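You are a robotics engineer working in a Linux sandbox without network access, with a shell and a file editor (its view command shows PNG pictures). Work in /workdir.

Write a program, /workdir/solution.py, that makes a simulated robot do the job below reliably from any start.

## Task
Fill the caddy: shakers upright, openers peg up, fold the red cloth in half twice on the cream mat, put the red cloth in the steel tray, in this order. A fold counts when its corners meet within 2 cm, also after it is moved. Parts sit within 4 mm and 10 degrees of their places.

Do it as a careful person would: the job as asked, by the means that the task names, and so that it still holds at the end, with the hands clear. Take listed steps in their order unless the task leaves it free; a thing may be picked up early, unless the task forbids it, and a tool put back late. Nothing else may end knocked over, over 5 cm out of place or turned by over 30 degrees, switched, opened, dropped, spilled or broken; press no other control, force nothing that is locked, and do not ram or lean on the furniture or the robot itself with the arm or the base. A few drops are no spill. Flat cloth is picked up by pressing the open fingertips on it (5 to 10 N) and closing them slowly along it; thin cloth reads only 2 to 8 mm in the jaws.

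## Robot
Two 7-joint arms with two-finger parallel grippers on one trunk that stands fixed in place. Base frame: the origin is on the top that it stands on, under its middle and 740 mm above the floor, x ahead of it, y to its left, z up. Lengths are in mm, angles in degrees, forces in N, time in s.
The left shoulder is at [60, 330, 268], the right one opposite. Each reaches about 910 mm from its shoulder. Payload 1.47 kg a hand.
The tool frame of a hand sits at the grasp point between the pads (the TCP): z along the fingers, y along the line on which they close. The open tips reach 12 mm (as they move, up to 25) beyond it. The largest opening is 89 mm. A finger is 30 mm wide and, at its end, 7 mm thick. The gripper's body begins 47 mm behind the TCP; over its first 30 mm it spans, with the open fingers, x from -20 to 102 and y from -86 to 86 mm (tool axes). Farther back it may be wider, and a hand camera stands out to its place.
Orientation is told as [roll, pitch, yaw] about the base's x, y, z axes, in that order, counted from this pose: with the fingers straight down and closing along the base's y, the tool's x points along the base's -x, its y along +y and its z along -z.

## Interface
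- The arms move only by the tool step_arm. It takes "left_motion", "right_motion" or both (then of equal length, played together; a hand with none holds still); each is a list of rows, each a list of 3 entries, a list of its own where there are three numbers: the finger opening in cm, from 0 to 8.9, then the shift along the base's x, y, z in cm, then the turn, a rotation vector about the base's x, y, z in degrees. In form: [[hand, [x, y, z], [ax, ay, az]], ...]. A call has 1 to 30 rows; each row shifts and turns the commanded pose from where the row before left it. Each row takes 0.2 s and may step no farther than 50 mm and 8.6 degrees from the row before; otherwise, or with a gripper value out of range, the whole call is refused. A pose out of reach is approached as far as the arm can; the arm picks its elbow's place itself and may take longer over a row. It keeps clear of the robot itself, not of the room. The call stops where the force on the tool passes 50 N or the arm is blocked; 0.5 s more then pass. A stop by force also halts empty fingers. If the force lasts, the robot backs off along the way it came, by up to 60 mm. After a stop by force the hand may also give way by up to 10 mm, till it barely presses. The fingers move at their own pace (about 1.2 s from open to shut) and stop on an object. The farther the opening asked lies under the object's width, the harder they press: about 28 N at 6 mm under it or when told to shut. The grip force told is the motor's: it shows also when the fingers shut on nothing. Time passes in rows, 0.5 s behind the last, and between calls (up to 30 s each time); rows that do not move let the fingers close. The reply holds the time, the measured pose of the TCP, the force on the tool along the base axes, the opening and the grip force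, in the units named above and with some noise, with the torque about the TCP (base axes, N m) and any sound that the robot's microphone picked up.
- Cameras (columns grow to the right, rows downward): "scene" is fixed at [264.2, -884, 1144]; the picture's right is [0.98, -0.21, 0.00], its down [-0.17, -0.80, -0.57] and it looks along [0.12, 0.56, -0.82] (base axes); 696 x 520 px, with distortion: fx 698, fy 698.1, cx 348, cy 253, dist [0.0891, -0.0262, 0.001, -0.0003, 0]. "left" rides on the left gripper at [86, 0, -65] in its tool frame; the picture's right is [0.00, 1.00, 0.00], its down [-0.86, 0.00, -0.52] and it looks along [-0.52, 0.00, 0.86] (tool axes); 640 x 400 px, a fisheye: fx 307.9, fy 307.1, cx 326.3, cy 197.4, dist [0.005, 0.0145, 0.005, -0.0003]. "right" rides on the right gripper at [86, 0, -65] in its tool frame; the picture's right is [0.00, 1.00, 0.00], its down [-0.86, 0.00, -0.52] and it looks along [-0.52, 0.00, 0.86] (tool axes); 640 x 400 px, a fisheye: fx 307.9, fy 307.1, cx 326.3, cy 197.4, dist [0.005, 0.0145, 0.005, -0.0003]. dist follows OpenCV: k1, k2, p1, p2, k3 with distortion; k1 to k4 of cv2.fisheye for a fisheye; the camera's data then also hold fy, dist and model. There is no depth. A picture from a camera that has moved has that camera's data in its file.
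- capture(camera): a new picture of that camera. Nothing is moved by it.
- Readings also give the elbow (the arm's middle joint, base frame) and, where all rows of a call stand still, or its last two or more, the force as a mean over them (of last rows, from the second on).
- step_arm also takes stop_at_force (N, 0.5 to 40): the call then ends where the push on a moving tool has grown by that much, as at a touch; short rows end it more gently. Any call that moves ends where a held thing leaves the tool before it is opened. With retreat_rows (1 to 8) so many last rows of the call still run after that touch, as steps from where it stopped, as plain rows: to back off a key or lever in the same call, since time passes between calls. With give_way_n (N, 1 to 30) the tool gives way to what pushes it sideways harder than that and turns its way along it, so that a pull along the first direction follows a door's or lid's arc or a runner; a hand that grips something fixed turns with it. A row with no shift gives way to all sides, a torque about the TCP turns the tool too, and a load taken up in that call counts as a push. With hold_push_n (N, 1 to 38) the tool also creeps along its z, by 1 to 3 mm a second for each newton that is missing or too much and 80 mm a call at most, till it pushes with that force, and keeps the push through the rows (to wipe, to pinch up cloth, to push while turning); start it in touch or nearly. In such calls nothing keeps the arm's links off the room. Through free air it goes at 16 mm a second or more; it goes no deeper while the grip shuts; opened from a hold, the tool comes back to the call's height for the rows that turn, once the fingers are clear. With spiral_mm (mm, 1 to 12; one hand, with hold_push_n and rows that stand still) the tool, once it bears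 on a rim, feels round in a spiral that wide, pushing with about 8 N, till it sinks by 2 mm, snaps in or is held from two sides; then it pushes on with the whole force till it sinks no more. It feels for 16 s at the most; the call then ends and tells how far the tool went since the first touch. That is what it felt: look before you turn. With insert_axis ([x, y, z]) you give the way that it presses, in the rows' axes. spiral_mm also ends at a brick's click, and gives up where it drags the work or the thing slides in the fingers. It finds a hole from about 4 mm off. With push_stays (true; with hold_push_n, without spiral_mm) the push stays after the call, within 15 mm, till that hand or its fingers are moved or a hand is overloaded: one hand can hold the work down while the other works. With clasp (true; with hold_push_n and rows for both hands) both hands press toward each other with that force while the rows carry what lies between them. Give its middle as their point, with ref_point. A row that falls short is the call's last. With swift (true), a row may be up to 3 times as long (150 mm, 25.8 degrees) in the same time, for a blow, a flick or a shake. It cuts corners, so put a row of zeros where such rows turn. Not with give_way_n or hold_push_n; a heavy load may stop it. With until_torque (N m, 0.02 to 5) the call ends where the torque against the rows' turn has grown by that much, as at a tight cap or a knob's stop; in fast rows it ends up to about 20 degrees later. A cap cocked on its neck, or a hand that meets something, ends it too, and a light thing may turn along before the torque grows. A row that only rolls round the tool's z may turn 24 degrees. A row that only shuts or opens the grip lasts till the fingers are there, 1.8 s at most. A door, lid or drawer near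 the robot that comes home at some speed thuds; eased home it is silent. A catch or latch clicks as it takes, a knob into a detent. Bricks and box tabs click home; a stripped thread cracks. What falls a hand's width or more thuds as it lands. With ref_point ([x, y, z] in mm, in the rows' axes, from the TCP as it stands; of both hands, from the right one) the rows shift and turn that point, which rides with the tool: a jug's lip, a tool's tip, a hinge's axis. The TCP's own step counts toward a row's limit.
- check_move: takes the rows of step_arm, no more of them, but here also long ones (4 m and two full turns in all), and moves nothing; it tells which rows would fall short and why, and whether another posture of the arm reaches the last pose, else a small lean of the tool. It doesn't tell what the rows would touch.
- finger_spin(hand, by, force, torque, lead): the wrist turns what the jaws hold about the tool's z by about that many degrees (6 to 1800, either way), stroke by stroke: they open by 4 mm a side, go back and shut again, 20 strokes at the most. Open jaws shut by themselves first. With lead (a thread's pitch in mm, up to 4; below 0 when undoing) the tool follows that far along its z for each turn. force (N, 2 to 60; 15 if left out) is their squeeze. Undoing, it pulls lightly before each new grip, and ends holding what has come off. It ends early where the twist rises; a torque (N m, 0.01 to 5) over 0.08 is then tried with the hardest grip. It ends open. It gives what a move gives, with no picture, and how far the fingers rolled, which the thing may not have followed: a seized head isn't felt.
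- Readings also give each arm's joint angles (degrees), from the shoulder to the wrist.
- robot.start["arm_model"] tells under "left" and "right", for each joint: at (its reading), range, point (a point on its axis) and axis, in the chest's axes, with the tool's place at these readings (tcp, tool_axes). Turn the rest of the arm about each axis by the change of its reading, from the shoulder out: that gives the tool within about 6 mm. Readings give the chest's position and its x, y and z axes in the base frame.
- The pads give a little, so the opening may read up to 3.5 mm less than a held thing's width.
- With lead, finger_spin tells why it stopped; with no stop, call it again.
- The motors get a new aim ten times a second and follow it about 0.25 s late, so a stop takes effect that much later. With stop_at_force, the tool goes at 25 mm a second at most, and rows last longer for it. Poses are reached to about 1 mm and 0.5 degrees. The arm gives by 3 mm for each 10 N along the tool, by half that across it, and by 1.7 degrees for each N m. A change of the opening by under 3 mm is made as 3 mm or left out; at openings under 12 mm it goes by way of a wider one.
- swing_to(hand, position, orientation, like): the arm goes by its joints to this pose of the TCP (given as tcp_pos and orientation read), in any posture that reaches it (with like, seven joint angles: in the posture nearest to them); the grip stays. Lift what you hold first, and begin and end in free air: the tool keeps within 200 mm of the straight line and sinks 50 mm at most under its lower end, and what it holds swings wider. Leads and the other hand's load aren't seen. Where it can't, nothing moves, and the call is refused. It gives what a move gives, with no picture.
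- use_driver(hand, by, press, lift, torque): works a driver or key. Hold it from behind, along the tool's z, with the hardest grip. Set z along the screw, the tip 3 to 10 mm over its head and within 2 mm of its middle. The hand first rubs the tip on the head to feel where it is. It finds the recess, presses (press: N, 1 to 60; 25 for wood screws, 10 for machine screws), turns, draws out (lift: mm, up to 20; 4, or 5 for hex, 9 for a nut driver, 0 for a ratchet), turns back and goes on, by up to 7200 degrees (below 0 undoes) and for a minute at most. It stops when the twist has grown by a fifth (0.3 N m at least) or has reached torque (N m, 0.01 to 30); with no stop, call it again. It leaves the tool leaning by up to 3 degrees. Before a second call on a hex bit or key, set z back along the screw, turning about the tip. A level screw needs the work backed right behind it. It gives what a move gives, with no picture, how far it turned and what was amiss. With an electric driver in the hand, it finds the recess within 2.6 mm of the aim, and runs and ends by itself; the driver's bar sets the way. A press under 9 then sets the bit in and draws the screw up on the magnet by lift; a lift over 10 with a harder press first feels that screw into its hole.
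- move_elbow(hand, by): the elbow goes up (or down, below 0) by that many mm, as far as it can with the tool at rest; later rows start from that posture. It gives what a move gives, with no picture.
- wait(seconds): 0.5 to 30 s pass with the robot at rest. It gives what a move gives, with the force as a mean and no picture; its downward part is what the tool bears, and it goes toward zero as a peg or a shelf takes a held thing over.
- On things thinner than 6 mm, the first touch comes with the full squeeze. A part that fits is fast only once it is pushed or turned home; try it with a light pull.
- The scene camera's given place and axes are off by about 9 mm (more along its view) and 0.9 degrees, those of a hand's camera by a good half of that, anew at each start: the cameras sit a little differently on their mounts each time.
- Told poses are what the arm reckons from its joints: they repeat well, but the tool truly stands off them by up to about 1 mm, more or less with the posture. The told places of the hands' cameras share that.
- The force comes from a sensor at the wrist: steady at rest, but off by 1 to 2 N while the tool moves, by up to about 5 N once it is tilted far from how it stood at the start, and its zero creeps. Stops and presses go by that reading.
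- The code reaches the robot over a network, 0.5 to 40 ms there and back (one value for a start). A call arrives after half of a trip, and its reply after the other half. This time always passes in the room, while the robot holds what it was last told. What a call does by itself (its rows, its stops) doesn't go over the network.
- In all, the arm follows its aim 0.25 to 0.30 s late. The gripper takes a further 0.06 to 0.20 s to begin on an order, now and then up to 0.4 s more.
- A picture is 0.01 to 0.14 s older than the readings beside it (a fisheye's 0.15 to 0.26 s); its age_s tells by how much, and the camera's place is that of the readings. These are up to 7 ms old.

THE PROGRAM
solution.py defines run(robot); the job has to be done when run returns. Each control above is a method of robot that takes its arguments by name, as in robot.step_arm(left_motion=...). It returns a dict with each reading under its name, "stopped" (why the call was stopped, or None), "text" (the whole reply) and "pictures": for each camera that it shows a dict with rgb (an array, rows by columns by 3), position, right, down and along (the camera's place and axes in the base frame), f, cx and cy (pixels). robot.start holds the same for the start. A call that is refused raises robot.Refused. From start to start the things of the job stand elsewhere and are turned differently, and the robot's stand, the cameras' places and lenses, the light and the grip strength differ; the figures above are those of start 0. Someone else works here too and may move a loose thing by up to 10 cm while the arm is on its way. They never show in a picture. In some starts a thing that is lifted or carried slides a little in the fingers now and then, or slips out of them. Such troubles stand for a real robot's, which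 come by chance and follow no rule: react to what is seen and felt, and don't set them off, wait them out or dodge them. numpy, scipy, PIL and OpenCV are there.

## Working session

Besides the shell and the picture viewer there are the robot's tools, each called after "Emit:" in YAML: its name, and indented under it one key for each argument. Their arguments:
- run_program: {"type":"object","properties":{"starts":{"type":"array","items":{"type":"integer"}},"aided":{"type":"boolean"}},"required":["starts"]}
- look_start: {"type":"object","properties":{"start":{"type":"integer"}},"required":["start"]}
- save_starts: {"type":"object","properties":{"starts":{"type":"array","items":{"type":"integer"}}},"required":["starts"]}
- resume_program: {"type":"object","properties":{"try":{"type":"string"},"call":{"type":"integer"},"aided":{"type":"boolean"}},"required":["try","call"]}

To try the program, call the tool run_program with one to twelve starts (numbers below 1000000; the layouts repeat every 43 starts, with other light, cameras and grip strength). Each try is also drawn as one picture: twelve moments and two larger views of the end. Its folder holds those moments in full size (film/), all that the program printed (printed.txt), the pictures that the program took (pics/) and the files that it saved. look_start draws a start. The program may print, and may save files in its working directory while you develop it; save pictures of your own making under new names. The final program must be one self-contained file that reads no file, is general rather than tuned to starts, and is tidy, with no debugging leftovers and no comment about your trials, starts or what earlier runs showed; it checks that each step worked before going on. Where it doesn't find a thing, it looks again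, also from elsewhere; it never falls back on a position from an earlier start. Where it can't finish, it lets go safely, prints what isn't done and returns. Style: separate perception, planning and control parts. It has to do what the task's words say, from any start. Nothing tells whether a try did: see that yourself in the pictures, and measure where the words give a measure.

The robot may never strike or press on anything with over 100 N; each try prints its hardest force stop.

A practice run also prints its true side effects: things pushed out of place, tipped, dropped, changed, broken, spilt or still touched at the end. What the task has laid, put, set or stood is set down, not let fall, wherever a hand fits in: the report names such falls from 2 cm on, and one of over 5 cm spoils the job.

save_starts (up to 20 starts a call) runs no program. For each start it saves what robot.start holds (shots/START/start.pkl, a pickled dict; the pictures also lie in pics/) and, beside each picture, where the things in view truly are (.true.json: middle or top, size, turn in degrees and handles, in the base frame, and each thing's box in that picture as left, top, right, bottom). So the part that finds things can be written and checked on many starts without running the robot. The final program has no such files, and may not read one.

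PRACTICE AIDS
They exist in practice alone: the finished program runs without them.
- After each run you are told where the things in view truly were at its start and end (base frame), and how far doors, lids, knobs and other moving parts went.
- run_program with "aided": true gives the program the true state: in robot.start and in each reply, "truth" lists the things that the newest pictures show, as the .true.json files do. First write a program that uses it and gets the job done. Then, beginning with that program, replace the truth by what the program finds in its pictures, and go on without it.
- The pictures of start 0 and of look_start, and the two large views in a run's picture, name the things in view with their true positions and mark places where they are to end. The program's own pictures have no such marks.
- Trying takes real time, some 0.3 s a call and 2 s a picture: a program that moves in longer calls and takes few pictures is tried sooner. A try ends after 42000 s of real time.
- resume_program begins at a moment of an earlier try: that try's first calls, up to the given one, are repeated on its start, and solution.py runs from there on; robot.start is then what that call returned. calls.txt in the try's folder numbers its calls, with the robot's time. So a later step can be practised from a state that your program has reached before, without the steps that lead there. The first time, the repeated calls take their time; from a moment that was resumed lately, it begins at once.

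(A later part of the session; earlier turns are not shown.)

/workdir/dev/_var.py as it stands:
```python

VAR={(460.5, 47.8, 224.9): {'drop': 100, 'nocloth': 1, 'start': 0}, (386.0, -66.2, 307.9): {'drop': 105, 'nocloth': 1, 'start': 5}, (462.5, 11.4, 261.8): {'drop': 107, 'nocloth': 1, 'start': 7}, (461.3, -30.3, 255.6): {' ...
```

```bash
cd /workdir; cat src/60_caddy.py
```

```text
# ---------------------------------------------------------------- control: filling the caddy

RIGHT = ("right",)
DEPTH = CADDY_TOP - CADDY_FLOOR
# Where the hole is felt for, along and across the hand: a part may have slid in the fingers.
PROBES = ((0, 0), (2, 0), (-2, 0), (4, 0), (-4, 0), (0, 1.6), (0, -1.6), (6, 0), (-6, 0))


class CaddyFiller:
    """Puts the shakers and then the openers into their holes with the right hand."""

    def __init__(self, rig, scout):
        self.rig, self.scout, self.room, self.arm = rig, scout, scout.room, rig.arms["right"]
        self.load = None        # the held part, in the tool frame
        self.grip = None        # that is being tried
        self.missed = None      # the part that last seemed gone at the look just before the grip

    def fill(self, pictures):
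        """Fills the caddy, going by the pictures until something turns out to be elsewhere."""
        for attempt in range(16):
            try:
                if attempt:
                    self.rig.rise("right", HOVER)
                    self.scout.find_parts_anew()
                else:
                    self.scout.find_parts(pictures)
                for _ in range(2 * len(HOLES)):
                    if len(self.room.filled) < len(HOLES):
                        self.move_part()
                self.scout.check_caddy()
                if len(self.room.filled) == len(HOLES):
                    return
                print("A part is not in its hole: looking for it.")
            except Failure as failure:
                print(f"Looking again, because {failure}.")
                if self.grip is not None:
                    self.room.shunned, self.grip = (*self.room.shunned, self.grip), None
        raise Failure("not every part got into its hole")

    def move_part(self):
        hole, part, goal, transfer = self.approach()
        try:
            self.take(part, transfer.grip)
            if goal.in_caddy:
                self.insert(hole, transfer.seat)
                self.room.filled |= {hole}
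            else:
                self.set_down(transfer.seat.carrying(self.load.foot, goal.foot))
                self.room.loose += (goal,)
        except Failure:
            if self.holds():
                self.put_back(transfer.grip)
            raise
        finally:
            if self.load is not None:
                self.release()
        self.grip = None

    def choose(self):
        """The next hole, its part, where that goes now and how. Shakers come before openers."""
        goals = {hole: seated(self.room.caddy, hole) for hole in range(len(HOLES)) if hole not in self.room.filled}
        holes = sorted(goals, key=lambda hole: np.linalg.norm(goals[hole].foot - self.arm.shoulder))
        for openers in (False, True):
            jobs = [(hole, part) for hole in holes for part in self.room.loose
                    if part.kind is goals[hole].kind and (part.kind is OPENER) == openers]
            plans = []
            for hole, part in jobs:
                if (transfer := plan_transfer(self.arm, self.room, part, goals[hole])) is not None:
                    plans.append((hole, part, goals[hole], transfer))
                    if transfer.cost < EASY:
                        return plans[-1]
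            for hole, part in jobs:
                if (shunt := plan_shunt(self.arm, self.room, part, goals[hole])) is not None:
                    plans.append((hole, part, *shunt))
                    break
            if plans:
                return min(plans, key=lambda plan: plan[3].cost)
        raise Failure(f"the hand cannot get at the {goals[holes[0]].kind.name}")

    def approach(self):
        """Brings the open hand over the next part and measures it from there."""
        for _ in range(4):
            hole, part, goal, transfer = self.choose()
            self.grip = transfer.grip
            self.rig.travel("right", self.room, transfer.grip.at_height(HOVER), transfer.joints, transfer.opening)
            seen = self.measure(part)
            print("  seen", part.kind.name, part.foot.round(1), seen and (seen.foot.round(1), round(float(bearing(seen.axis) - bearing(part.axis)), 1)))
            if seen is None:
                break
            self.room.loose = (*self.room.without(part).loose, seen)
            turn = wrap(bearing(seen.axis) - bearing(part.axis))
            if np.linalg.norm(seen.middle - part.middle) < 8 and abs(turn) < 12:
                grip = replace(transfer.grip, yaw=transfer.grip.yaw + turn)
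                grip = grip.carrying(transfer.grip.to_tool(part.foot), seen.foot)
                return hole, seen, goal, replace(transfer, grip=grip)
        raise Failure(f"the {part.kind.name} is not where it was")

    def measure(self, part):
        """Measures a part from here and, if a glare spoils that, from beside here."""
        hover = self.rig.pose("right")
        asides = [hover.moved(heading(hover.yaw + turn) * 60) for turn in (90, -90, 0, 180)]
        pictures = [self.scout.look()]
        seen = measure_part(pictures, part)
        for pose in [pose for pose in asides if passable(self.arm, self.room, self.rig.joints("right"), straight(
                hover, pose), self.rig.opening["right"], 10.0) is not None][:2]:
            if seen is None:
                self.rig.move({"right": [pose]}, still=1)
                pictures.append(self.scout.look())
                seen = measure_part(pictures, part)
        return seen

    def holds(self):
        return self.load is not None and -4.5 < self.rig.width("right") - self.load.width < 2.5

    def take(self, part, grip):
        rig = self.rig
        rig.move({"right": [grip.at_height(HOVER), grip.moved(UP * (45 if part.upright else 25))]}, still=1)
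        seen, score = fit_part([self.scout.look()], part, (4.0, 2.0))
        print("  again", round(score, 2), (seen.middle - part.middle).round(1))
        found_again = self.missed is not None and np.linalg.norm(self.missed.middle - part.middle) < 4
        least, reach = (0.25, 9) if part.upright or part.kind is OPENER else (0.12, 14)  # a lying shaker shows little
        if not found_again and (score < least or np.linalg.norm(seen.middle - part.middle) > reach):
            self.missed = part
            raise Failure(f"the {part.kind.name} has moved")
        if rig.feel("right", [grip, grip], 9.0):
            raise Failure(f"the fingers met something on the way to the {part.kind.name}")
        if np.linalg.norm(rig.pose("right").point - grip.point) > 4:
            raise Failure(f"the hand does not get to the {part.kind.name}")
        rig.grip(RIGHT, part.held_in(grip).width - 8)
        self.load = part.held_in(rig.pose("right"))
        if not self.holds():
            raise Failure(f"the {part.kind.name} is not between the fingers")
        self.room.loose = self.room.without(part).loose

    def carry(self, plan_way, seat):
        room = replace(self.room, allowance=1.5)
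        way = plan_way(self.arm, room, self.load, self.rig.pose("right"), self.rig.joints("right"), seat)
        if way is None:
            raise Failure(f"there is no clear way for the {self.load.kind.name}")
        self.rig.move({"right": way}, step=30.0, still=2)
        if not self.holds():
            raise Failure(f"the {self.load.kind.name} slipped out of the fingers")

    def sight(self, hole, seat):
        """Carries the part to where its hole is in view, and tells the seat as measured from there."""
        room = self.room
        for _ in range(3):
            seat = seat.carrying(self.load.foot, seated(room.caddy, hole).foot)
            self.carry(plan_sighting, seat)
            pictures, held = [self.scout.look()], [self.load.carried_by(self.rig.pose("right"))]
            caddy, share = fit_caddy(pictures, room.caddy, room.filled, held)
            print("  caddy", caddy.middle.round(1), round(caddy.angle, 1), "share", round(share, 2), "shift", (seated(caddy, hole).foot - seated(room.caddy, hole).foot).round(1))
            if share > 0.55 or (share > 0.33 and np.linalg.norm(caddy.middle - room.caddy.middle) < 3.5):
                room.caddy = caddy
                return seat.carrying(self.load.foot, seated(caddy, hole).foot)
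            if (caddy := find_caddy(pictures, room.filled, held)) is None:
                break
            seat, room.caddy = replace(seat, yaw=seat.yaw + wrap(caddy.angle - room.caddy.angle)), caddy
        raise Failure("the caddy is not where it was")

    def insert(self, hole, seat):
        """Lowers the held part to the floor of its hole, and tries beside there if it meets the rim."""
        rig = self.rig
        seat = self.sight(hole, seat)
        self.carry(plan_lowering, seat)
        if self.sinks(seat):
            print("  inserted", hole, (rig.pose("right").point - seat.point).round(1))
            return
        seat = self.felt_seat(seat)
        for along, across in PROBES:
            aim = seat.moved(heading(seat.yaw) * along + heading(seat.yaw + 90) * across)
            raised = rig.pose("right").moved(UP * 6)
            rig.move({"right": [raised, aim.at_height(raised.point[2])]})
            if self.sinks(aim):
                print("  inserted", hole, (rig.pose("right").point - seat.point).round(1))
                return
            print("  rim", hole, along, across, (rig.pose("right").point - seat.point).round(1))
        rig.move({"right": [rig.pose("right").moved(UP * (DEPTH + 8))]}, step=20.0)
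        raise Failure(f"the {self.load.kind.name} does not go into its hole")

    def felt_seat(self, seat):
        """The seat by the feel of the caddy's top beside the hole: the part may have slid down in the fingers."""
        above = self.rig.pose("right").moved(UP * (DEPTH + 8))
        beside = above.moved(heading(seat.yaw + 90) * 5)
        self.rig.move({"right": [above, beside]}, step=20.0)
        self.rig.feel("right", [beside.at_height(seat.point[2] + DEPTH - 4)], 4.0, step=2.0)
        slide = UP * (self.rig.pose("right").point[2] - DEPTH - seat.point[2])
        print("  rim slide", slide[2].round(1))
        self.load = replace(self.load, foot=self.load.foot - slide @ seat.axes)
        return seat.moved(slide)

    def sinks(self, seat):
        """Lowers the held part until it meets something; tells whether that is the floor of its hole."""
        heights = [*np.arange(DEPTH + 8, DEPTH - 5, -1.7), *np.arange(DEPTH - 8, 3, -4.0), *np.arange(3, -14, -2.0)]
        for _ in range(2):
            now = self.rig.pose("right").point[2] - seat.point[2]
            self.rig.feel("right", [seat.moved(UP * height) for height in heights if height < now], 4.0)
            if not self.holds():
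                raise Failure(f"the {self.load.kind.name} slipped out of the fingers")
            if self.rig.pose("right").point[2] < seat.point[2] + DEPTH / 2:
                return True
        return False

    def set_down(self, seat):
        self.carry(plan_lowering, seat)
        self.rig.feel("right", [seat.moved(UP * 10), seat.moved(-UP * 3)], 4.0, step=3.0)

    def put_back(self, grip):
        """Sets the held part down where it was, or else right under the hand."""
        try:
            self.set_down(grip)
        except Failure:
            self.rig.feel("right", [self.rig.pose("right").at_height(20.0)], 4.0)

    def release(self):
        """Lets go and draws the fingers back and up."""
        width, self.load = self.load.width, None
        pose = self.rig.pose("right").moved(UP * 1.0)
        self.rig.move({"right": [pose]})
        self.rig.grip(RIGHT, min(max(width, self.rig.width("right")) + 9, WIDEST))
        self.rig.move({"right": [pose.moved(-pose.axes[:, 2] * 25)]}, step=25.0)
        self.rig.rise("right", HOVER)
```

```bash
cd /workdir; cat src/37_fold.py
```

```text
# ---------------------------------------------------------------- planning: the cloth

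SIDES = ("right", "left")
READY = 180.0            # height of the TCP at which a hand gets ready
CLOTH_HOVER = 120.0
LET_GO = 25.0            # the opening at which the fingers leave the cloth
ELBOW_LEANS = (0, 15, -15, -23, 30, -30, 45, -45, -55)
PACKET = np.array(CLOTH_SIZE) / 2            # the size of the cloth when folded twice

# The first fold. Its crease is laid ahead of the mat's middle and a little to the left, which
# leaves some bare mat on the right for the fingers that begin the second fold.
CREASE_PLACES = (120.0, 90.0, 150.0, 180.0, 60.0)
CREASE_ASIDE = 10.0
CREASE_INSETS = {"right": 15.0, "left": 28.0}    # of the pinches, from the ends of the line that halves the cloth
CREASE_LEADS = {"right": -2.0, "left": 2.5}      # and ahead of that line
CREASE_SKEW = 3.5        # how far the cloth turns to the right on being folded
CREASE_LEAN = 15.0       # of the hands as they lay the crease down
RIDGE = 20.0             # height of the ridge that the fingers draw up
DRAG = 35.0              # how far the cloth is drawn along the mat, to pull its lower half taut

# The second fold.
# Each way to hold the hem: the pinch's distance from the hem's open end, and how far the wrist
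# leans away from the other hand and back. The later ones serve where room or reach is short.
HEM_HOLDS = {"right": ((26.0, 0, 0), (26.0, 12, 0)),
             "left": ((180.0, 0, 0), (180.0, 12, 12), (180.0, 14, 22), (160.0, 12, 12), (140.0, 14, 12))}
HEM_SHORT = {"right": 31.5, "left": 28.0}        # how far before the other hem the fingers open
HEM_DRIFT = 3.5          # how far the hem slides toward its closed end on being pinched and let go
BRUSHES = {"right": (39.0, 18.0, 5.0), "left": (10.0, 45.0, 0.0)}    # their length, last height and slant
PAT_FORCE = 5.0

# The way into the tray.
CORNER_HELD = 42.0       # how far inside the packet's closed corner the fingers shut
CORNER_TURN = 32.0       # of their sweep, toward the soft second crease: the stiff first one would roll over
TOW_YAW = 98.0           # of the hand, to the right of its course
TRAIL = 125.0            # how far behind the fingers the towed packet pivots
ASKEW = 48.0             # the usual angle between the packet's length and its course
BREADTH = 111.0          # the usual distance of its long open edge from the fingers
ENTERED = (-18.0, -15.0)     # where the fingers stop for a look at that edge, in the tray's axes
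OVERSWING = 1.25         # how much farther than its course the packet then swings
TOW_HEIGHT = 35.0
RIM_HEIGHT = 70.0        # of the fingers over the tray's rim, so that what hangs from them clears it


@dataclass(frozen=True)
class Pinch:
    """How the fingers take up the cloth. At an edge, one of them stands `depth` inside it while
    the other, on which the hand leans, sweeps in from outside."""
    opening: float
    force: float
    depth: float = 0.0
    lean: float = 0.0


CREASE_PINCH = Pinch(48.0, 7.0)
HEM_PINCH = Pinch(56.0, 6.0, 44.0, 3.3)
CORNER_PINCH = Pinch(50.0, 5.0, 42.0, 8.0)


@dataclass(frozen=True)
class Stroke:
    """What one hand does with the cloth."""
    start: Pose                  # with the open fingertips just over the cloth
    sweep: np.ndarray            # the direction toward the finger that stands still, or zeros
    lift: np.ndarray             # the first shift with the cloth in the fingers
    carry: list
    lay: list
    leave: list                  # out of the cloth, and up
    ready: Pose = None
    joints: np.ndarray = None    # the posture at `ready`

    def aimed(self, shift):
        """The stroke with the place where it lays the cloth shifted."""
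        return replace(self, lay=[pose.moved(shift) for pose in self.lay],
                       leave=[pose.moved(shift) for pose in self.leave])


def tips_at(place, height, yaw, lean=np.zeros(3)):
    """The pose with the shut fingertips at a height over a place. The wrist leans along `lean`,
    a level vector in degrees."""
    return Pose(level(place, height + tip_reach(0)), yaw).turned(np.cross(UP, lean), level(place, height))


def edge_start(edge, course, yaw, pinch, height, lean=np.zeros(3)):
    """The pose from which the fingers sweep an edge inward along a course."""
    ahead = heading(course)
    return tips_at(edge + ahead * (pinch.depth - pinch.opening / 2), height, yaw, lean - ahead * pinch.lean)


def crease_strokes(side, cloth, goal):
    """Strokes for the first fold. Both hands pinch up the line that halves the cloth and lift it until
    the halves hang side by side. Then they lay it down at the goal, so flatly that the hems trail."""
    right, left = cloth.corners[:2].mean(axis=0), cloth.corners[2:].mean(axis=0)
    line, outward = Placed((right + left) / 2, bearing(left - right) - 90), 1 if side == "left" else -1
    across, hang = outward * (np.linalg.norm(left - right) / 2 - CREASE_INSETS[side]), PACKET[0] - RIDGE
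    for turn in (-90 * outward, 90 * outward):
        def tips(axes, ahead, height, lean=0.0):
            place = axes.at(CREASE_LEADS[side] + ahead, across)
            return tips_at(place, height, axes.angle + turn, heading(axes.angle) * lean)

        yield Stroke(tips(line, 0, CLOTH_TOP + 4), np.zeros(3), UP * 32,
                     carry=[tips(goal, -DRAG - hang - 50, hang + 40)],
                     lay=[tips(goal, 20 - DRAG - hang, hang - 5), tips(goal, -DRAG - 0.55 * hang, 0.84 * hang),
                          tips(goal, -DRAG - RIDGE, 22, CREASE_LEAN), tips(goal, 0, 14, CREASE_LEAN)],
                     leave=[tips(goal, 25, 34, CREASE_LEAN), tips(goal, 25, CLOTH_HOVER)])


def hem_strokes(side, cloth):
    """Strokes for the second fold. Both hands sweep up the hem on the right and bring it over in an
    arc to the hem on the left. There they open, and one finger of each brushes it flat."""
    near, far, _, opposite = cloth.corners
    course, width = bearing(opposite - near), np.linalg.norm(opposite - near)
    ahead, inward, radius = heading(course), unit(far - near), 0.89 * (PACKET[1] - 30)
    yaw, end = course + (90 if side == "left" else -90), width - HEM_SHORT[side]
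    brush, brush_height, slant = BRUSHES[side]
    for inset, spread, back in HEM_HOLDS[side]:
        edge = near + inward * inset

        def tips(along, height, lean, aside=0.0):
            lean = ahead * (lean - back * along / width) - heading(yaw) * spread * min(height / 80, 1)
            return tips_at(edge + ahead * along - inward * (HEM_DRIFT + aside), height, yaw, lean)

        arc = [tips(width / 2 - radius * np.cos(np.radians(angle)), 16 + (radius - 8) * np.sin(np.radians(angle)),
                    max(angle - 60, 0) / 5) for angle in (35, 60, 90, 115, 135)]
        yield Stroke(edge_start(edge, course, yaw, HEM_PINCH, 11.0), ahead, ahead * 6 + UP * 27, arc,
                     lay=[tips(end - 8, 34, 15), tips(end, 15, 15)],
                     leave=[tips(end + brush, height, 0, slant) for height in (brush_height, CLOTH_HOVER)])


def packet_of(cloth):
    """The pivot of the twice folded cloth, with the course from there to its closed corner."""
    diagonal = Placed(cloth.corners[1], bearing(cloth.corners[1] - cloth.corners[3]))
    return replace(diagonal, middle=diagonal.at(-CORNER_HELD - TRAIL))


def trailing(packet, place):
    """The packet after a short pull of the fingers to a place."""
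    course = packet.angle + wrap(bearing(place - packet.middle) - packet.angle)
    return Placed(level(place, 0) - heading(course) * TRAIL, course)


def entering(packet, tray):
    """The stages of the packet while it is drawn over the tray's rim."""
    stages, count = [packet], int((tray.local(packet.at(TRAIL))[1] - ENTERED[1]) / 30)
    for place in np.linspace(packet.at(TRAIL), tray.at(*ENTERED), max(count, 0) + 1)[1:]:
        stages.append(trailing(stages[-1], place))
    return stages


def outreach(tray, points):
    """How far the points reach over the tray's sides; below zero where all lie inside."""
    return (abs(tray.local(points)) - np.array(TRAY_SIZE) / 2).max()


def towing(arm, packet, height, beyond=0.0):
    """The pose that holds the packet by its closed corner. Far out, the wrist leans back, for more
    reach and to keep the camera off the wall."""
    place = packet.at(TRAIL + beyond)
    back = level(arm.shoulder - place, 0)
    lean = np.interp(np.linalg.norm(back), (480, 570, 700, 800), (0, 18, 23, 38))
    return tips_at(place, height, packet.angle - TOW_YAW, unit(back) * lean)


def berths(packet, tray, breadth, askew):
    """Ways to end the tow, as (cost, stage after a further straight pull, last stage). The cost is
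    low where the packet ends far from the tray's sides."""
    for pull, along, across in itertools.product(range(0, 61, 10), (42, 52, 62), range(-70, -9, 3)):
        start, place = replace(packet, middle=packet.at(pull)), tray.at(along, across)
        if pull == 0 or np.linalg.norm(level(place - start.middle, 0)) > TRAIL + 30:
            end = trailing(start, place)
            axes = Placed(place, packet.angle + askew + OVERSWING * (end.angle - packet.angle))
            outline = replace(axes, middle=axes.at(38 - PACKET[0] / 2, breadth + 3 - PACKET[1] / 2)).corners(PACKET)
            yield outreach(tray, outline) + abs(along - 52) / 5 + abs(pull - 20) / 20, start, end


def berthed(stroke, arm, room, packet, edge=None):
    """The stroke with an end that swings the packet square into the tray and lays it down there.
    `edge` tells how its long open edge was seen to lie; some of that turn wears off on the way."""
    breadth, turn = edge or (BREADTH, 0.0)
    for _, start, end in sorted(berths(packet, room.tray, breadth, ASKEW + 0.3 * turn), key=lambda berth: berth[0]):
        leave = [towing(arm, end, 50.0, 9.0), towing(arm, end, CLOTH_HOVER, -30.0)]
        if room.gaps(placed_balls(leave, hand_balls(LET_GO))).min() > 5:
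            break
    stages = map(Placed, np.linspace(start.middle, end.middle, 5), np.linspace(start.angle, end.angle, 5))
    lay = [*(towing(arm, stage, TOW_HEIGHT) for stage in stages), towing(arm, end, 26.0, 3.0)]
    return replace(stroke, lay=lay, leave=leave)


def tow_stroke(arm, room, cloth):
    """The stroke that draws the packet into the tray by its closed corner, where no layer can stay behind."""
    stages = entering(packet_of(cloth), room.tray)
    course = stages[0].angle + 180 - CORNER_TURN
    edge = stages[0].at(TRAIL) - heading(course) * CORNER_PINCH.depth
    start = edge_start(edge, course, course - 270, CORNER_PINCH, 19.0)
    before_rim = [room.tray.local(stage.at(TRAIL))[1] - TRAY_SIZE[1] / 2 for stage in stages]
    heights = np.interp(before_rim, (-120, -50, 45, 105), (TOW_HEIGHT, RIM_HEIGHT, RIM_HEIGHT, TOW_HEIGHT + 10))
    stroke = Stroke(start, heading(course), UP * 20, [towing(arm, *step) for step in zip(stages, heights)], [], [])
    return berthed(stroke, arm, room, stages[-1])


def postures_along(arm, joints, poses):
    """The poses and the postures halfway along and at the end of each leg, or None if the arm does not get through."""
    way, path = [], []
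    for start, goal in zip(poses, poses[1:]):
        halfway = start.towards(goal, 0.5)
        for steps in (straight(start, halfway), straight(halfway, goal)):
            if len(followed := arm.follow(joints, steps)) < len(steps):
                return None
            joints = followed[-1]
            way, path = [*way, steps[-1]], [*path, joints]
    return way, path


def rehearse(arm, room, stroke, elbow_lean, aside):
    """The stroke with a pose to get ready in, its cost and the balls that cover the arm along it;
    None if the arm cannot do it with its elbow leaning so."""
    start, joints = stroke.start, arm.leaning(stroke.start, elbow_lean)
    if joints is None or arm.slack(joints) < 4:
        return None
    ready = Pose(level(start.point + aside, READY), start.yaw + arm.sense * (joints[6] - np.clip(joints[6], -100, 100)))
    back = postures_along(arm, joints, [start, start.at_height(CLOTH_HOVER), ready])
    on = back and postures_along(arm, joints, [start, *stroke.carry, *stroke.lay, *stroke.leave])
    if on is None:
        return None
    way, path = back[0][::-1] + on[0], np.array(back[1][::-1] + on[1])
    # The same postures with the shoulder's joints the other way round may be easier to get into.
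    twin = path * (1, -1, 1, 1, 1, 1, 1) + np.copysign(180, path[0, 2]) * np.array([1, 0, -1, 0, 0, 0, 0])
    path = max((path, twin), key=lambda joints: (abs(joints[0, 2]) < 108, arm.slack(joints).min()))
    slack, gap = arm.slack(path).min(), clearances(arm, room, way, path, LET_GO).min()
    if slack < 4 or gap < 4:
        return None
    cost = abs(elbow_lean) / 30 + max(15 - slack, 0) / 4 + max(12 - abs(path[:, 5]).min(), 0) / 4
    return replace(stroke, ready=arm.wound(ready, path[0]), joints=path[0]), cost, arm_balls(arm, way, path, LET_GO)


def apart(balls, others):
    gaps = np.linalg.norm(balls[:, :, None, :3] - others[:, None, :, :3], axis=-1)
    return (gaps - balls[:, :, None, 3] - others[:, None, :, 3]).min()


def plan_hands(arms, room, strokes_for):
    """The best pair of strokes in which the arms keep clear of each other, and its cost; None if
    there is none. strokes_for(side) gives the strokes that a hand may use, the preferred one first."""
    choices = []
    for side, turn in zip(SIDES, (-90, 90)):
        aside = heading(room.mat.angle + turn) * 60
        choices.append([(found[0], found[1] + rank, found[2]) for rank, stroke in enumerate(strokes_for(side))
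                        for lean in ELBOW_LEANS if (found := rehearse(arms[side], room, stroke, lean, aside))])
        if not choices[-1]:
            return None, np.inf
    best, least = None, np.inf
    for (right, right_cost, right_balls), (left, left_cost, left_balls) in itertools.product(*choices):
        if right_cost + left_cost < least and (gap := apart(right_balls, left_balls)) > -5:
            if (cost := right_cost + left_cost + max(10 - gap, 0) / 4) < least:
                best, least = {"right": right, "left": left}, cost
    return best, least


def plan_second_fold(arms, room, cloth):
    return plan_hands(arms, room, lambda side: hem_strokes(side, cloth))


def plan_first_fold(arms, room, cloth):
    """The strokes of a first fold that leaves room for the second, or None; and the middle of the cloth after it."""
    best, least = (None, cloth.middle), np.inf
    for place in CREASE_PLACES:
        goal = Placed(room.mat.at(place, CREASE_ASIDE), room.mat.angle + CREASE_SKEW)
        halved = Cloth(Placed(goal.at(RIDGE - PACKET[0] / 2), room.mat.angle).corners((PACKET[0], CLOTH_SIZE[1])))
        strokes, cost = plan_hands(arms, room, lambda side: crease_strokes(side, cloth, goal))
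        if cost < least and (cost := cost + plan_second_fold(arms, room, halved)[1]) < least:
            best, least = (strokes, halved.middle), cost
        if least < 4.5:
            break
    return best


def plan_tow(arm, room, cloth):
    """The stroke of the right hand that brings the packet into the tray, or None."""
    stroke = tow_stroke(arm, room, cloth)
    if abs(outreach(room.tray, stroke.start.point)) < 40:      # the fingers would press on the rim
        return None
    choices = [rehearse(arm, replace(room, tray=None), stroke, lean, np.zeros(3)) for lean in ELBOW_LEANS]
    return min(filter(None, choices), key=lambda choice: choice[1], default=[None])[0]
```

```bash
cd /workdir; cat src/70_cloth.py; cat tools/ev.py; ls runs | tail -20
```

```text
# ---------------------------------------------------------------- control: the cloth

@dataclass(frozen=True)
class Shape:
    """How the cloth lies after so many folds, and how it is best looked at."""
    size: tuple
    height: float
    distance: float
    turn: float          # of the hand, from the mat's long side


SHAPES = (Shape(CLOTH_SIZE, CLOTH_TOP, 410.0, 90.0), Shape((PACKET[0], CLOTH_SIZE[1]), 8.0, 350.0, 0.0),
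          Shape(tuple(PACKET), 11.0, 300.0, 90.0))
TWO_LAYERS = 3.1         # the least that the jaws read with a ridge of both layers in them


class ClothFolder:
    """Folds the cloth twice with both hands and draws it into the tray with the right one."""

    def __init__(self, rig, scout):
        self.rig, self.scout, self.room = rig, scout, scout.room
        self.cloth = None
        self.strokes = {}                      # of the hands that are at the cloth
        self.near = scout.room.mat.middle      # where the cloth is expected

    def measure(self, folds):
        """Looks at the cloth, which is expected to be folded so many times."""
        shape, angle = SHAPES[folds], self.room.mat.angle
        near = level(self.near, shape.height)
        yaws = angle + shape.turn + np.array([0, 180, -15, 15, 165, 195])
        pictures = [self.scout.look_at(near, shape.distance, yaws, (12,))]
        round_about = Placed(near, angle).corners(np.array(shape.size) * 0.7)
        self.cloth = self.scout.search(pictures, lambda seen: find_cloth(seen, near, angle), "the cloth", round_about)
        self.near = self.cloth.middle
        print("  cloth", len(pictures), self.room.mat.local(self.cloth.corners).round(1).tolist(), self.cloth.sides.round(1).tolist())

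    def repeat(self, step, folds, done, what):
        """Tries a step on the cloth, which has so many folds, until done() tells that it worked."""
        for _ in range(4):
            try:
                step()
            except Failure as failure:
                print(f"Trying again, because {failure}.")
                self.let_go()
            self.withdraw()
            self.measure(min(folds + 1, 2))
            if done():
                return
            if not self.cloth.measures(SHAPES[folds].size, 35):
                raise Failure(f"{what}: it lies askew")
        raise Failure(what)

    def fold_twice(self):
        self.measure(0)
        self.repeat(self.first_fold, 0, lambda: self.cloth.measures(SHAPES[1].size, 20), "the first fold failed")
        self.repeat(self.second_fold, 1, lambda: self.cloth.measures(SHAPES[2].size, 30), "the second fold failed")

    def put_in_tray(self):
        self.repeat(self.tow, 2, self.in_tray, "the cloth did not get into the tray")

    def in_tray(self):
        self.scout.check_tray()
        return outreach(self.room.tray, self.cloth.corners) < 8

    def move(self, strokes, path_of, step, still=0):
        self.rig.move({side: path_of(stroke) for side, stroke in strokes.items()}, step=step, still=still)

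    def take(self, strokes, pinch, corners):
        """Brings the hands over the cloth, finds some of its corners again, pinches it and lifts it a little."""
        rig = self.rig
        if strokes is None:
            raise Failure("the hands cannot get at the cloth")
        for side, stroke in strokes.items():
            rig.travel(side, self.room, stroke.ready, stroke.joints, pinch.opening + 10)
        self.strokes = strokes
        self.move(strokes, lambda stroke: [stroke.start.at_height(CLOTH_HOVER), stroke.start.moved(UP * 40)], 45.0, 1)
        shift = cloth_shift(self.scout.look(), self.cloth, corners)
        print("  shift", None if shift is None else shift.round(1))
        if shift is None or np.linalg.norm(shift) > 14:
            raise Failure("the cloth has moved")
        rig.move({side: [stroke.start.moved(shift)] for side, stroke in strokes.items()}, pinch.opening, step=14.0)
        self.note("pre")
        rig.pinch({side: stroke.sweep for side, stroke in strokes.items()}, pinch.force)
        rig.nudge({side: stroke.lift for side, stroke in strokes.items()}, 3)
        self.note("lift")
        if min(rig.width(side) for side in strokes) < 1.0:
            self.put_back(strokes)
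            raise Failure("the fingers did not catch the cloth")

    def put_back(self, strokes):
        """Spreads what was just pinched up out again."""
        self.rig.nudge({side: UP * 4 - stroke.lift - stroke.sweep * 6 for side, stroke in strokes.items()}, 3)
        self.rig.move({side: [stroke.start.moved(UP * 3)] for side, stroke in strokes.items()}, 60.0, step=5.0, still=2)

    def lay(self, strokes):
        self.move(strokes, lambda stroke: stroke.lay, 20.0)
        self.leave(strokes)

    def leave(self, strokes, patting=()):
        """Lets the cloth go, perhaps pats it flat, and lifts the hands."""
        self.note("laid")
        self.rig.grip(strokes, LET_GO)
        self.move(strokes, lambda stroke: stroke.leave[:1], 14.0)
        if patting:
            self.note("open")
            self.rig.press(patting, PAT_FORCE)
            self.note("pat")
        self.move(strokes, lambda stroke: stroke.leave[1:], 35.0)

    def let_go(self):
        """Lowers what the hands may hold, opens them and lifts them clear."""
        rig = self.rig
        if holding := [side for side in SIDES if rig.opening[side] == 0]:
            try:
                rig.move({side: [rig.pose(side).at_height(45.0)] for side in holding}, step=15.0)
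            finally:
                rig.grip(holding, LET_GO)
        if low := [side for side in SIDES if rig.pose(side).point[2] < CLOTH_HOVER]:
            rig.nudge({side: UP * (CLOTH_HOVER + 25 - rig.pose(side).point[2]) for side in low}, 5)

    def withdraw(self):
        """Takes the hands back to where they got ready, with their elbows upright, and parks the left one."""
        rig, strokes, self.strokes = self.rig, self.strokes, {}
        if any(abs(stroke.joints[2]) > 10 or side == "left" for side, stroke in strokes.items()):
            try:
                self.move(strokes, lambda stroke: [stroke.start.at_height(CLOTH_HOVER), stroke.ready], 49.0)
                for side, stroke in strokes.items():
                    rig.settle(side, rig.arms[side].postures([stroke.ready])[0][0])
            except Failure as failure:
                print(f"The hands take another way back, because {failure}.")
        if np.linalg.norm(rig.pose("left").point - PARK.point) > 20:
            (posture,), _ = rig.arms["left"].postures([PARK])
            rig.travel("left", self.room, rig.arms["left"].wound(PARK, posture), posture)

    def first_fold(self):
        strokes, middle = plan_first_fold(self.rig.arms, self.room, self.cloth)
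        self.take(strokes, CREASE_PINCH, (0, 1))
        self.near = middle
        self.move(strokes, lambda stroke: stroke.carry, 28.0, still=2)
        self.note("top")
        self.lay(strokes)

    def second_fold(self):
        strokes, _ = plan_second_fold(self.rig.arms, self.room, self.cloth)
        self.take(strokes, HEM_PINCH, (0,))
        if self.rig.width("right") < TWO_LAYERS:
            self.put_back(strokes)
            raise Failure("the fingers caught one layer only")
        self.near = (self.cloth.middle + self.cloth.corners[2:].mean(axis=0)) / 2
        self.move(strokes, lambda stroke: stroke.carry, 28.0, still=1)
        aimed, across = strokes, strokes["left"].sweep
        for stage in (0, 1, 1):      # the lower half turns as it is folded, so the right hand follows its corner
            if (shift := cloth_shift(self.scout.look(), self.cloth, (3,))) is not None:
                aimed = {"right": strokes["right"].aimed(shift),
                         "left": strokes["left"].aimed(shift - across * (shift @ across))}
            self.note("top", shift=shift)
            self.move(aimed, lambda stroke: [stroke.lay[stage]], 20.0, still=1)
        self.leave(aimed, ["right"])

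    def tow(self):
        """Draws the packet over the tray's rim, sees how it then lies and swings it into place."""
        self.scout.check_tray()
        arm, tray = self.rig.arms["right"], self.room.tray
        stroke = plan_tow(arm, self.room, self.cloth)
        self.take(stroke and {"right": stroke}, CORNER_PINCH, (1,))
        self.near = tray.middle
        self.rig.move({"right": stroke.carry}, step=40.0, still=1)
        packet = entering(packet_of(self.cloth), tray)[-1]
        edge = find_cloth_edge(self.scout.look(), level(packet.at(TRAIL), 8.0), packet.angle + ASKEW + 90)
        self.note("tow", packet=packet, breadth=edge and edge[0], edge=edge)
        self.lay({"right": berthed(stroke, arm, self.room, packet, edge)})
import numpy as np,itertools
def ev(start,corners,mid,tray,ang,caddy=None,parts=()):
    c=np.array(corners,float); pr=list(itertools.combinations(range(4),2))
    d2=max(np.linalg.norm(c[a,:2]-c[b,:2]) for a,b in pr); d3,w=max((np.linalg.norm(c[a]-c[b]),(a,b)) for a,b in pr)
    a=np.radians(ang); R=np.array([[np.cos(a),-np.sin(a)],[np.sin(a),np.cos(a)]]); loc=lambda p:(np.array(p,float)[...,:2]-tray)@R
    d=(c[:,:2]-c[3,:2])@R
    print(start,'2D %.1f 3D %.1f'%(d2,d3),w,'rel3',d[:3].round().astype(int).tolist(),'z',c[:,2].astype(int).tolist(),'mid',loc(mid).round(),'own',loc(c).mean(0).round())
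036_start21
036_start22
036_start31
036_start37
036_start39
036_start42
036_start5
036_start7
037_start2000
037_start2001
037_start2002
037_start2003
037_start2004
037_start2005
037_start2006
037_start2007
037_start2008
037_start2009
037_start2010
037_start2011
```

```bash
cd /workdir; ls runs/037_start2011 runs/037_start2011/film; ls runs/037_start2011/pics | tail -8; cat runs/037_start2011/printed.txt; ls exp | tail -30; cat dev/final.sh dev/build.sh
```

```text
runs/037_start2011:
calls.txt
film
film.png
pics
printed.txt
solution.py

runs/037_start2011/film:
00_0s.png
01_21s.png
02_53s.png
03_75s.png
04_92s.png
05_112s.png
06_137s.png
07_177s.png
08_212s.png
09_269s.png
10_317s.png
11_363s.png
198_right.json
198_right.png
204_right.json
204_right.png
211_right.json
211_right.png
214_right.json
214_right.png
Looking again, because the opener has moved.
Done: the caddy is filled and the cloth lies folded in the tray.
e1.py
e2.py
e3.py
e4.py
final_031.py
final_037.py
lib.py
old2_37_fold.py
old2_70_cloth.py
old3_cloth.py
old3_fold.py
old4_cloth.py
old4_fold.py
old4_r3.py
old5_37_fold.py
old5_70_cloth.py
old5_r3.py
old_37_fold.py
old_70_cloth.py
src_030
src_036
#!/bin/bash
cd /workdir; cat src/*.py | grep -v '^ *print("  \|^ *self\.note(' > solution.py; python3 -c "import ast;ast.parse(open('solution.py').read())"; wc -l solution.py
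#!/bin/bash
cd /workdir; cat src/*.py dev/r4.py dev/_var.py dev/spy.py > solution.py; python3 -c "import ast;ast.parse(open('solution.py').read())"
```

```bash
cd /workdir; cat src/40_rig.py src/50_scout.py src/90_run.py
```

```text
# ---------------------------------------------------------------- control: the arms

class Rig:
    """The two arms. A path is a list of poses; `paths` holds one of equal length for each hand."""

    def __init__(self, robot):
        self.robot = robot
        self.state = robot.start
        self.arms = {side: Arm(robot.start, side) for side in SIDES}
        self.opening = {side: min(self.width(side), WIDEST) for side in SIDES}

    def joints(self, side):
        return np.array(self.state[f"{side}_joint angles"], float)

    def width(self, side):
        return self.state[f"{side}_width"]

    def pose(self, side):
        roll, tilt, yaw = self.state[f"{side}_orientation"]
        pose = Pose(np.array(self.state[f"{side}_tcp_pos"], float), yaw, tilt, roll)
        return self.arms[side].wound(pose, self.joints(side))

    def _call(self, control, **arguments):
        try:
            self.state = getattr(self.robot, control)(**arguments)
        except self.robot.Refused as refusal:
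            raise Failure(f"a move was refused: {refusal}") from refusal
        return self.state["stopped"]

    def _row(self, side, start=None, goal=None):
        if start is None:
            return [self.opening[side] / 10, [0.0] * 3, [0.0] * 3]
        return [self.opening[side] / 10, ((goal.point - start.point) / 10).tolist(), start.turn_to(goal).tolist()]

    def _rows(self, paths, step):
        rows, poses = {side: [] for side in paths}, {side: self.pose(side) for side in paths}
        for goals in zip(*paths.values()):
            goals = {side: replace(goal, yaw=poses[side].yaw + wrap(goal.yaw - poses[side].yaw))
                     for side, goal in zip(paths, goals)}
            count = max(row_count(poses[side], goal, np.linalg.norm(goal.point - poses[side].point) / step, 8.5)
                        for side, goal in goals.items())
            for side, goal in goals.items():
                between = [poses[side].towards(goal, k / count) for k in range(count + 1)]
                rows[side] += [self._row(side, *pair) for pair in zip(between, between[1:])]
            poses = goals
        return rows

    def _play(self, rows, **options):
        """Plays rows, 30 a call; tells why they were stopped, if they were."""
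        for first in range(0, len(next(iter(rows.values()))), 30):
            motions = {f"{side}_motion": rows[side][first:first + 30] for side in rows}
            if stopped := self._call("step_arm", **motions, **options):
                return stopped
        return None

    def move(self, paths, opening=None, step=49.0, still=0):
        """Moves through the free air and checks that the hands got there."""
        if opening is not None:
            self.opening.update(dict.fromkeys(paths, opening))
        rows = self._rows(paths, step)
        if stopped := self._play({side: rows[side] + [self._row(side)] * still for side in rows}):
            raise Failure(f"a move was stopped: {stopped}")
        for side, path in paths.items():
            pose = self.pose(side)
            if np.linalg.norm(pose.point - path[-1].point) > 12 or np.linalg.norm(pose.turn_to(path[-1])) > 5:
                raise Failure(f"the {side} hand fell short of its goal")

    def rise(self, side, height):
        pose = self.pose(side)
        if pose.point[2] < height - 5:
            self.move({side: [pose.at_height(height)]}, step=35.0)

    def feel(self, side, path, force, step=5.0):
        """Moves slowly until the hand meets something; tells whether it did."""
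        return self._play(self._rows({side: path}, step), stop_at_force=force) is not None

    def nudge(self, shifts, count):
        """Shifts the hands from where they were last told to be, in so many rows."""
        rows = {side: [[self.opening[side] / 10, (shift / count / 10).tolist(), [0.0] * 3]] * count
                for side, shift in shifts.items()}
        if stopped := self._play(rows):
            raise Failure(f"a move was stopped: {stopped}")

    def pinch(self, sweeps, force):
        """Presses the open fingertips down and shuts them slowly. A hand with a sweep's direction
        goes along it, so that the finger on that side stands still."""
        rows = {}
        for side, sweep in sweeps.items():
            opening = self.opening[side]
            openings = [opening] * 5 + [*np.linspace(opening, 13, 1 + int(np.ceil((opening - 13) / 4)))[1:], 0.0, 0.0]
            shifts = [*(-np.diff(openings[:-2], prepend=opening) / 2), 2.0, 2.0]
            # A row without any shift would last until the fingers are there.
            rows[side] = [[width / 10, ((sweep * shift + UP * 0.01 * (shift > 0)) / 10).tolist(), [0.0] * 3]
                          for width, shift in zip(openings, shifts)]
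            self.opening[side] = 0.0
        if stopped := self._play(rows, hold_push_n=force):
            raise Failure(f"a pinch was stopped: {stopped}")
        self.nudge(dict.fromkeys(sweeps, UP * 0.3), 2)

    def press(self, sides, force):
        """Presses the fingertips down for a moment."""
        self._play({side: [self._row(side)] * 6 for side in sides}, hold_push_n=force)

    def grip(self, sides, opening):
        self.opening.update(dict.fromkeys(sides, opening))
        self._play({side: [self._row(side)] for side in sides})

    def swing(self, side, pose, posture):
        if stopped := self._call("swing_to", hand=side, position=pose.point.tolist(), like=posture.tolist(),
                                 orientation=[float(wrap(angle)) for angle in (pose.roll, pose.tilt, pose.yaw)]):
            raise Failure(f"a move was stopped: {stopped}")

    def settle(self, side, posture):
        """Brings the arm into a posture while the tool stays where it is; in stages, if that is far."""
        pose, joints = self.pose(side), self.joints(side)
        if abs(joints - posture).max() > 10:
            for swing in np.linspace(joints[2], posture[2], 2 + int(abs(joints - posture)[:3].max() / 40))[1:-1]:
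                (between,), (slack,) = self.arms[side].postures([pose], swing)
                if slack > 3:
                    self.swing(side, pose, between)
            self.swing(side, pose, posture)

    def travel(self, side, room, goal, posture, opening=None):
        """Goes round everything in the room to a pose, and ends there in the given posture."""
        arm = self.arms[side]
        way = plan_travel(arm, room, self.pose(side), self.joints(side), goal, max(self.opening[side], opening or 0))
        if way is None:
            raise Failure(f"the {side} hand has no clear way")
        while len(arm.follow(self.joints(side), way)) < len(way) > 4:
            self.settle(side, arm.postures([self.pose(side)])[0][0])
            self.move({side: way[:4]})
            way = way[4:]
        self.move({side: way}, opening, still=1)
        self.settle(side, posture)


# ---------------------------------------------------------------- control: looking

PARK = Pose(np.array([260.0, 330.0, 340.0]), 300.0)          # of the left hand
# The place of the right hand's camera and the hand's yaw for the first views of the table.
OVERVIEWS = (((350.0, -250.0, 420.0), 180.0), ((300.0, -250.0, 400.0), 90.0))
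# What it looks at when these do not show everything.
SEARCH_TARGETS = ((450, -330, 0), (200, -230, 0), (300, -480, 0), (420, -30, 0), (200, 50, 0), (550, -180, 0))


class Scout:
    """Looks with the right hand's camera and keeps `room` up to date."""

    def __init__(self, rig):
        self.rig = rig
        self.arm = rig.arms["right"]
        self.room = Room()
        self.mount = np.zeros(6)
        self.table = None

    def shoot(self):
        return self.rig.robot.capture(camera="right")["pictures"]["right"]

    def look(self):
        return Picture(self.shoot(), self.mount, self.table)

    def look_at(self, target, distance, yaws=range(0, 360, 15), aims=(0, 15)):
        """A picture of the target from the best pose that the hand can get to."""
        rig = self.rig
        (left,) = arm_balls(rig.arms["left"], [rig.pose("left")], rig.joints("left")[None], WIDEST)
        room = replace(self.room, other_arm=left[left[:, 3] > 10] + (0, 0, 0, 10))
        for pose, posture in plan_looks(self.arm, room, target, distance, yaws, aims)[:12]:
            if plan_travel(self.arm, room, rig.pose("right"), rig.joints("right"), pose, rig.opening["right"]):
                rig.travel("right", room, pose, posture)
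                return self.look()
        raise Failure("there is no place to look from")

    def park_left(self):
        start = self.rig.pose("left")
        raised = start.at_height(max(start.point[2], PARK.point[2]))
        self.rig.move({"left": [raised, replace(raised, point=PARK.point, yaw=raised.yaw + 60)]})
        self.rig.swing("left", PARK, self.rig.arms["left"].postures([PARK])[0][0])

    def unwind(self):
        """Turns the right hand away from the end of its wrist's range."""
        start = self.rig.pose("right")
        turn = self.arm.sense * np.clip(self.rig.joints("right")[6], -80, 80)
        self.rig.move({"right": [replace(start, yaw=start.yaw + turn)]})

    def overviews(self):
        shots = []
        for place, yaw in OVERVIEWS:
            pose = Pose(np.zeros(3), yaw, CAMERA_LEAN).carrying(CAMERA, np.array(place))
            (posture,), _ = self.arm.postures([pose])
            self.rig.travel("right", self.room, self.arm.wound(pose, posture), posture)
            shots.append(self.shoot())
        return shots

    def search(self, pictures, find, what, first_targets=()):
        """What find(pictures) gives, with pictures from elsewhere added until it gives something."""
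        for target in (*first_targets, *SEARCH_TARGETS):
            if (found := find(pictures)) is not None:
                return found
            try:
                pictures.append(self.look_at(np.array(target, float), 380.0))
            except Failure as failure:
                print(f"A look was left out: {failure}")
        if (found := find(pictures)) is None:
            raise Failure(f"{what} was not found")
        return found

    def survey(self):
        """Finds the mat, calibrates the camera on the cloth and measures the surroundings; gives the pictures."""
        self.park_left()
        self.unwind()
        shots = self.overviews()
        self.table = table_colour(shots)
        pictures = [Picture(shot, self.mount, self.table) for shot in shots]
        self.find_surroundings(pictures)
        middle = self.room.mat.middle
        azimuth = bearing(middle - self.arm.shoulder)
        for distance, turn in ((240.0, 60), (380.0, 150), (240.0, 240)):
            pictures.append(self.look_at(middle, distance, yaws=azimuth + turn + np.array([0, -15, 15, -30, 30])))
        self.mount = calibrate_mount([picture.shot for picture in pictures[-3:]], shots, self.table, middle)
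        pictures = [Picture(picture.shot, self.mount, self.table) for picture in pictures]
        self.find_surroundings(pictures)
        return pictures

    def find_surroundings(self, pictures):
        room = self.room
        room.mat = self.search(pictures, lambda seen: find_mat(seen, room.mat), "the mat")
        room.wall = find_wall(pictures, room.mat)
        room.tray = self.search(pictures, lambda seen: find_tray(seen, room.tray), "the tray")

    def find_parts(self, pictures):
        """Finds the caddy and the parts that are not in it yet."""
        room = self.room
        room.caddy = self.search(pictures, lambda seen: find_caddy(seen, room.filled), "the caddy")
        wanted = [kind for hole, (kind, _, _) in enumerate(HOLES) if hole not in room.filled]
        loose = []
        for kind in (kind for kind in (SPICE, MINT, OPENER, SALT) if kind in wanted):
            def enough(seen):
                parts = find_parts(seen, kind, room.floor, (*loose, *room.seated))
                return parts[:wanted.count(kind)] if len(parts) >= wanted.count(kind) else None

            loose += self.search(pictures, enough, f"the {kind.name}")
        room.loose = tuple(loose)

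    def check_caddy(self):
        """Looks into the caddy, and closer where a part seems missing; notes which holes are filled
        and gives the pictures."""
        room = self.room
        pictures = [self.look_at(room.caddy.middle, 290.0, yaws=room.caddy.angle + np.arange(0, 360, 30))]
        fitted, share = fit_caddy(pictures, room.caddy, room.filled)
        guesses = [fitted] if share > 0.6 else [room.caddy, fitted, find_caddy(pictures, room.filled) or fitted]
        room.caddy = max(guesses, key=lambda caddy: len(filled_holes(pictures, caddy)))
        for hole in room.filled:
            if hole not in filled_holes(pictures, room.caddy):
                pictures.append(self.look_at(seated(room.caddy, hole).middle, 260.0, aims=(0,)))
        room.filled = filled_holes(pictures, room.caddy)
        print("  check", round(share, 2), sorted(room.filled), len(pictures))
        return pictures

    def check_tray(self):
        """Looks at the tray again, which may have the cloth in it."""
        room = self.room
        pictures = [self.look_at(level(room.tray.middle, 0), 360.0)]
        room.tray = self.search(pictures, lambda seen: find_tray(seen, room.tray, ["cloth"]), "the tray")
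        print("  tray", room.tray.middle.round(1), round(room.tray.angle, 1))

    def find_parts_anew(self):
        """Looks for the caddy and the parts again, first where the hand is."""
        pictures = []
        try:
            pictures.append(self.look_at(level(self.rig.pose("right").point, 0), 300.0))
        except Failure as failure:
            print(f"A look was left out: {failure}")
        pictures += [Picture(shot, self.mount, self.table) for shot in self.overviews()]
        self.room.caddy = self.search(pictures, lambda seen: find_caddy(seen, self.room.filled), "the caddy")
        self.find_parts(pictures + self.check_caddy())


# ---------------------------------------------------------------- the job

def attempt(what, step, *arguments):
    """Does a step of the job and tells whether it worked; if not, prints what is left undone."""
    try:
        step(*arguments)
    except Failure as failure:
        print(f"Not done: {what}, because {failure}.")
        return False
    return True


def run(robot):
    rig = Rig(robot)
    scout = Scout(rig)
    try:
        pictures = scout.survey()
    except Failure as failure:
        print(f"Not done: the whole job, because {failure}.")
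        return
    folder = ClothFolder(rig, scout)
    filled = attempt("filling the caddy", CaddyFiller(rig, scout).fill, pictures)
    folded = attempt("folding the cloth and putting it in the tray", folder.fold_twice)
    if folded and attempt("putting the cloth in the tray", folder.put_in_tray) and filled:
        print("Done: the caddy is filled and the cloth lies folded in the tray.")
```

```bash
cd /workdir; grep -rl "ev(20" --include=* . /tmp 2>/dev/null | head; ls -lt /tmp/bash_jobs.*/ | head -5; grep -l "rel3" /tmp/bash_jobs.*/*/stdout 2>/dev/null | xargs ls -lt | head; cat tools/cp.py tools/over.py tools/fall.py
```

```text
total 4
drwx------ 2 agent agent 4096 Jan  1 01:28 104c426225a3
total 156
drwxr-xr-x   2 agent agent   4096 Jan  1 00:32 tools
drwxr-xr-x 352 agent agent  12288 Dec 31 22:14 runs
drwxr-xr-x   4 agent agent   4096 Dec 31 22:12 exp
-rw-r--r--   1 agent agent 110861 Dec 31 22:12 solution.py
drwxr-xr-x   2 agent agent   4096 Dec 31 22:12 src
drwxr-xr-x   2 agent agent   4096 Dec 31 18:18 view
drwxr-xr-x   2 agent agent   4096 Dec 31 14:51 dev
drwxr-xr-x  62 agent agent   4096 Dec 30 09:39 shots
drwxr-xr-x   2 agent agent   4096 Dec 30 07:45 pics
# caddy planner from the true places: cp.py STARTS
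import sys,time; sys.path.insert(0,'/workdir/tools')
from load import *
import load,p,types
KIND={'salt shaker':SALT,'mint shaker':MINT,'spice shaker':SPICE,'peg opener':OPENER}
def things(st):
    t=json.load(open(glob.glob(f'shots/{st}/**/*scene*.true.json',recursive=True)[0])); return t['things']
def room_of(st,flip=0):
    start,room,cloth,c=p.setup(st); loose=[]
    for t in things(st):
        if t['name'] in KIND:
            k=KIND[t['name']]; m=np.array(t['centre'],float)
            if t['tilt']<45: loose.append(Part(k,level(m,0),UP))
            else:
                ax=heading(t['yaw']+90+180*flip); loose.append(Part(k,level(m,k.radius)-ax*k.length/2,ax))
    return start,replace(room,loose=tuple(loose),filled=frozenset())
def filler(start,room):
    f=CaddyFiller.__new__(CaddyFiller); f.room=room; f.arm=Arm(start,'right'); return f
def play(start,room,steps=9):
    f=filler(start,room); out=[]
    for _ in range(steps):
        if len(room.filled)==5: break
        t=time.time()
        try: hole,part,goal,tr=f.choose()
        except Failure as e: out.append('FAIL '+str(e)+str([q.middle[:2].round() for q in room.loose])); break
        room.loose=room.without(part).loose
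        if goal.in_caddy: room.filled|={hole}
        else: room.loose+=(goal,)
        out.append(f"{hole if goal.in_caddy else 'shunt'}:{tr.cost:.1f}"+(f"r{tr.grip.roll:.0f}" if abs(tr.grip.roll)>.5 else '')+(f"({time.time()-t:.0f}s)" if time.time()-t>4 else ''))
    return ' '.join(out)
if __name__=='__main__':
  for st in sys.argv[1:]:
    if '=' in st: exec(st,load.G); continue
    start,room=room_of(int(st),0); print(st,play(start,room),flush=True)
# how close carried parts pass over tall things
import sys; sys.path.insert(0,'/workdir/tools')
from load import *
import cp,load
for st in sys.argv[1:]:
    if '=' in st: exec(st,load.G); continue
    start,room=cp.room_of(int(st)); f=cp.filler(start,room); out=[]
    for _ in range(9):
        if len(room.filled)==5: break
        hole,part,goal,tr=f.choose(); others=room.without(part); ld=part.held_in(tr.grip)
        j=passable(f.arm,others,tr.joints,[tr.grip.at_height(HOVER),*straight(tr.grip.at_height(HOVER),tr.grip,25.)],tr.opening)
        way=(plan_sighting if goal.in_caddy else plan_lowering)(f.arm,others,ld,tr.grip,j,tr.seat)
        if goal.in_caddy:
            j2=f.arm.follow(j,way)[-1]; way=way+plan_lowering(f.arm,others,ld,way[-1],j2,tr.seat)
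        fine=[q for a,b in zip(way,way[1:]) for q in straight(a,b,6.)]
        tall=Room(loose=(*others.loose,*others.seated)); drop=None
        for d in range(0,45,3):
            b=placed_balls(fine,part_balls(ld))-(0,0,d,0); b[...,2]=np.maximum(b[...,2],5)
            if tall.gaps(b).min()<0: drop=d; break
        top=max(ld.carried_by(q).foot[2] for q in way)
        out.append(f"{hole if goal.in_caddy else 'sh'}:{tr.cost:.0f}"+(f"/d{drop}" if drop is not None else '')+(f"/h{top:.0f}" if top>60 and part.upright else ''))
        room.loose=others.loose
        if goal.in_caddy: room.filled|={hole}
        else: room.loose+=(goal,)
    print(st,*out,flush=True)
# planner on fallen parts: fall.py SEED0 SEED1
import sys,time; sys.path.insert(0,'/workdir/tools')
from cp import *
def free(room,part,arm):
    b=part_balls(part); r=replace(room,mat=None,wall=None)
    g=r.gaps(b+(0,0,0.3,0),steep=50.)
    return g>=0 and (np.linalg.norm((b[:,:3]-arm.shoulder)[:,:2],axis=1)-4).min()>BASE_RADIUS
def case(seed):
    rng=np.random.default_rng(seed); st=int(rng.integers(43)); start,room=room_of(st); arm=Arm(start,'right')
    holes=sorted(range(5),key=lambda h:(HOLES[h][0] is OPENER,np.linalg.norm(seated(room.caddy,h).foot-arm.shoulder)))
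    k=int(rng.integers(5))
    for h in holes[:k+1]:
        part=next(q for q in room.loose if q.kind is HOLES[h][0]); room=room.without(part)
    room.filled=frozenset(holes[:k]); goal=seated(room.caddy,holes[k]).foot; kind=part.kind
    while True:
        m=part.middle+rng.uniform(0,.6)*(goal-part.middle)+rng.normal(0,40,3); ax=heading(rng.uniform(0,360))
        if room.caddy.local(m)[1]*room.caddy.local(room.mat.middle)[1]>0 and room.inland(m)>-40: break
    for d in np.arange(0,120,1.):
        for a in rng.permutation(12)*30:
            c=level(m+heading(a)*d,0); z=MAT_TOP*(abs(room.mat.local(c))<np.array(MAT_SIZE)/2).all()
            q=Part(kind,level(c,z+kind.radius)-ax*kind.length/2,ax)
            if free(room,q,arm): room.loose+=(q,); return st,start,room,q,d
if __name__=='__main__':
  seeds=[a for a in sys.argv[1:] if '=' not in a]
  for a in sys.argv[1:]:
    if '=' in a: exec(a,load.G)
  for seed in (range(int(seeds[0]),int(seeds[1])) if len(seeds)==2 else map(int,seeds)):
    st,start,room,q,d=case(seed); t=time.time()
    print(seed,f'L{st}',q.kind.name[:5],q.middle[:2].round(),round(bearing(q.axis)),'touch' if d else '',play(start,room),f'{time.time()-t:.0f}s',flush=True)
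```

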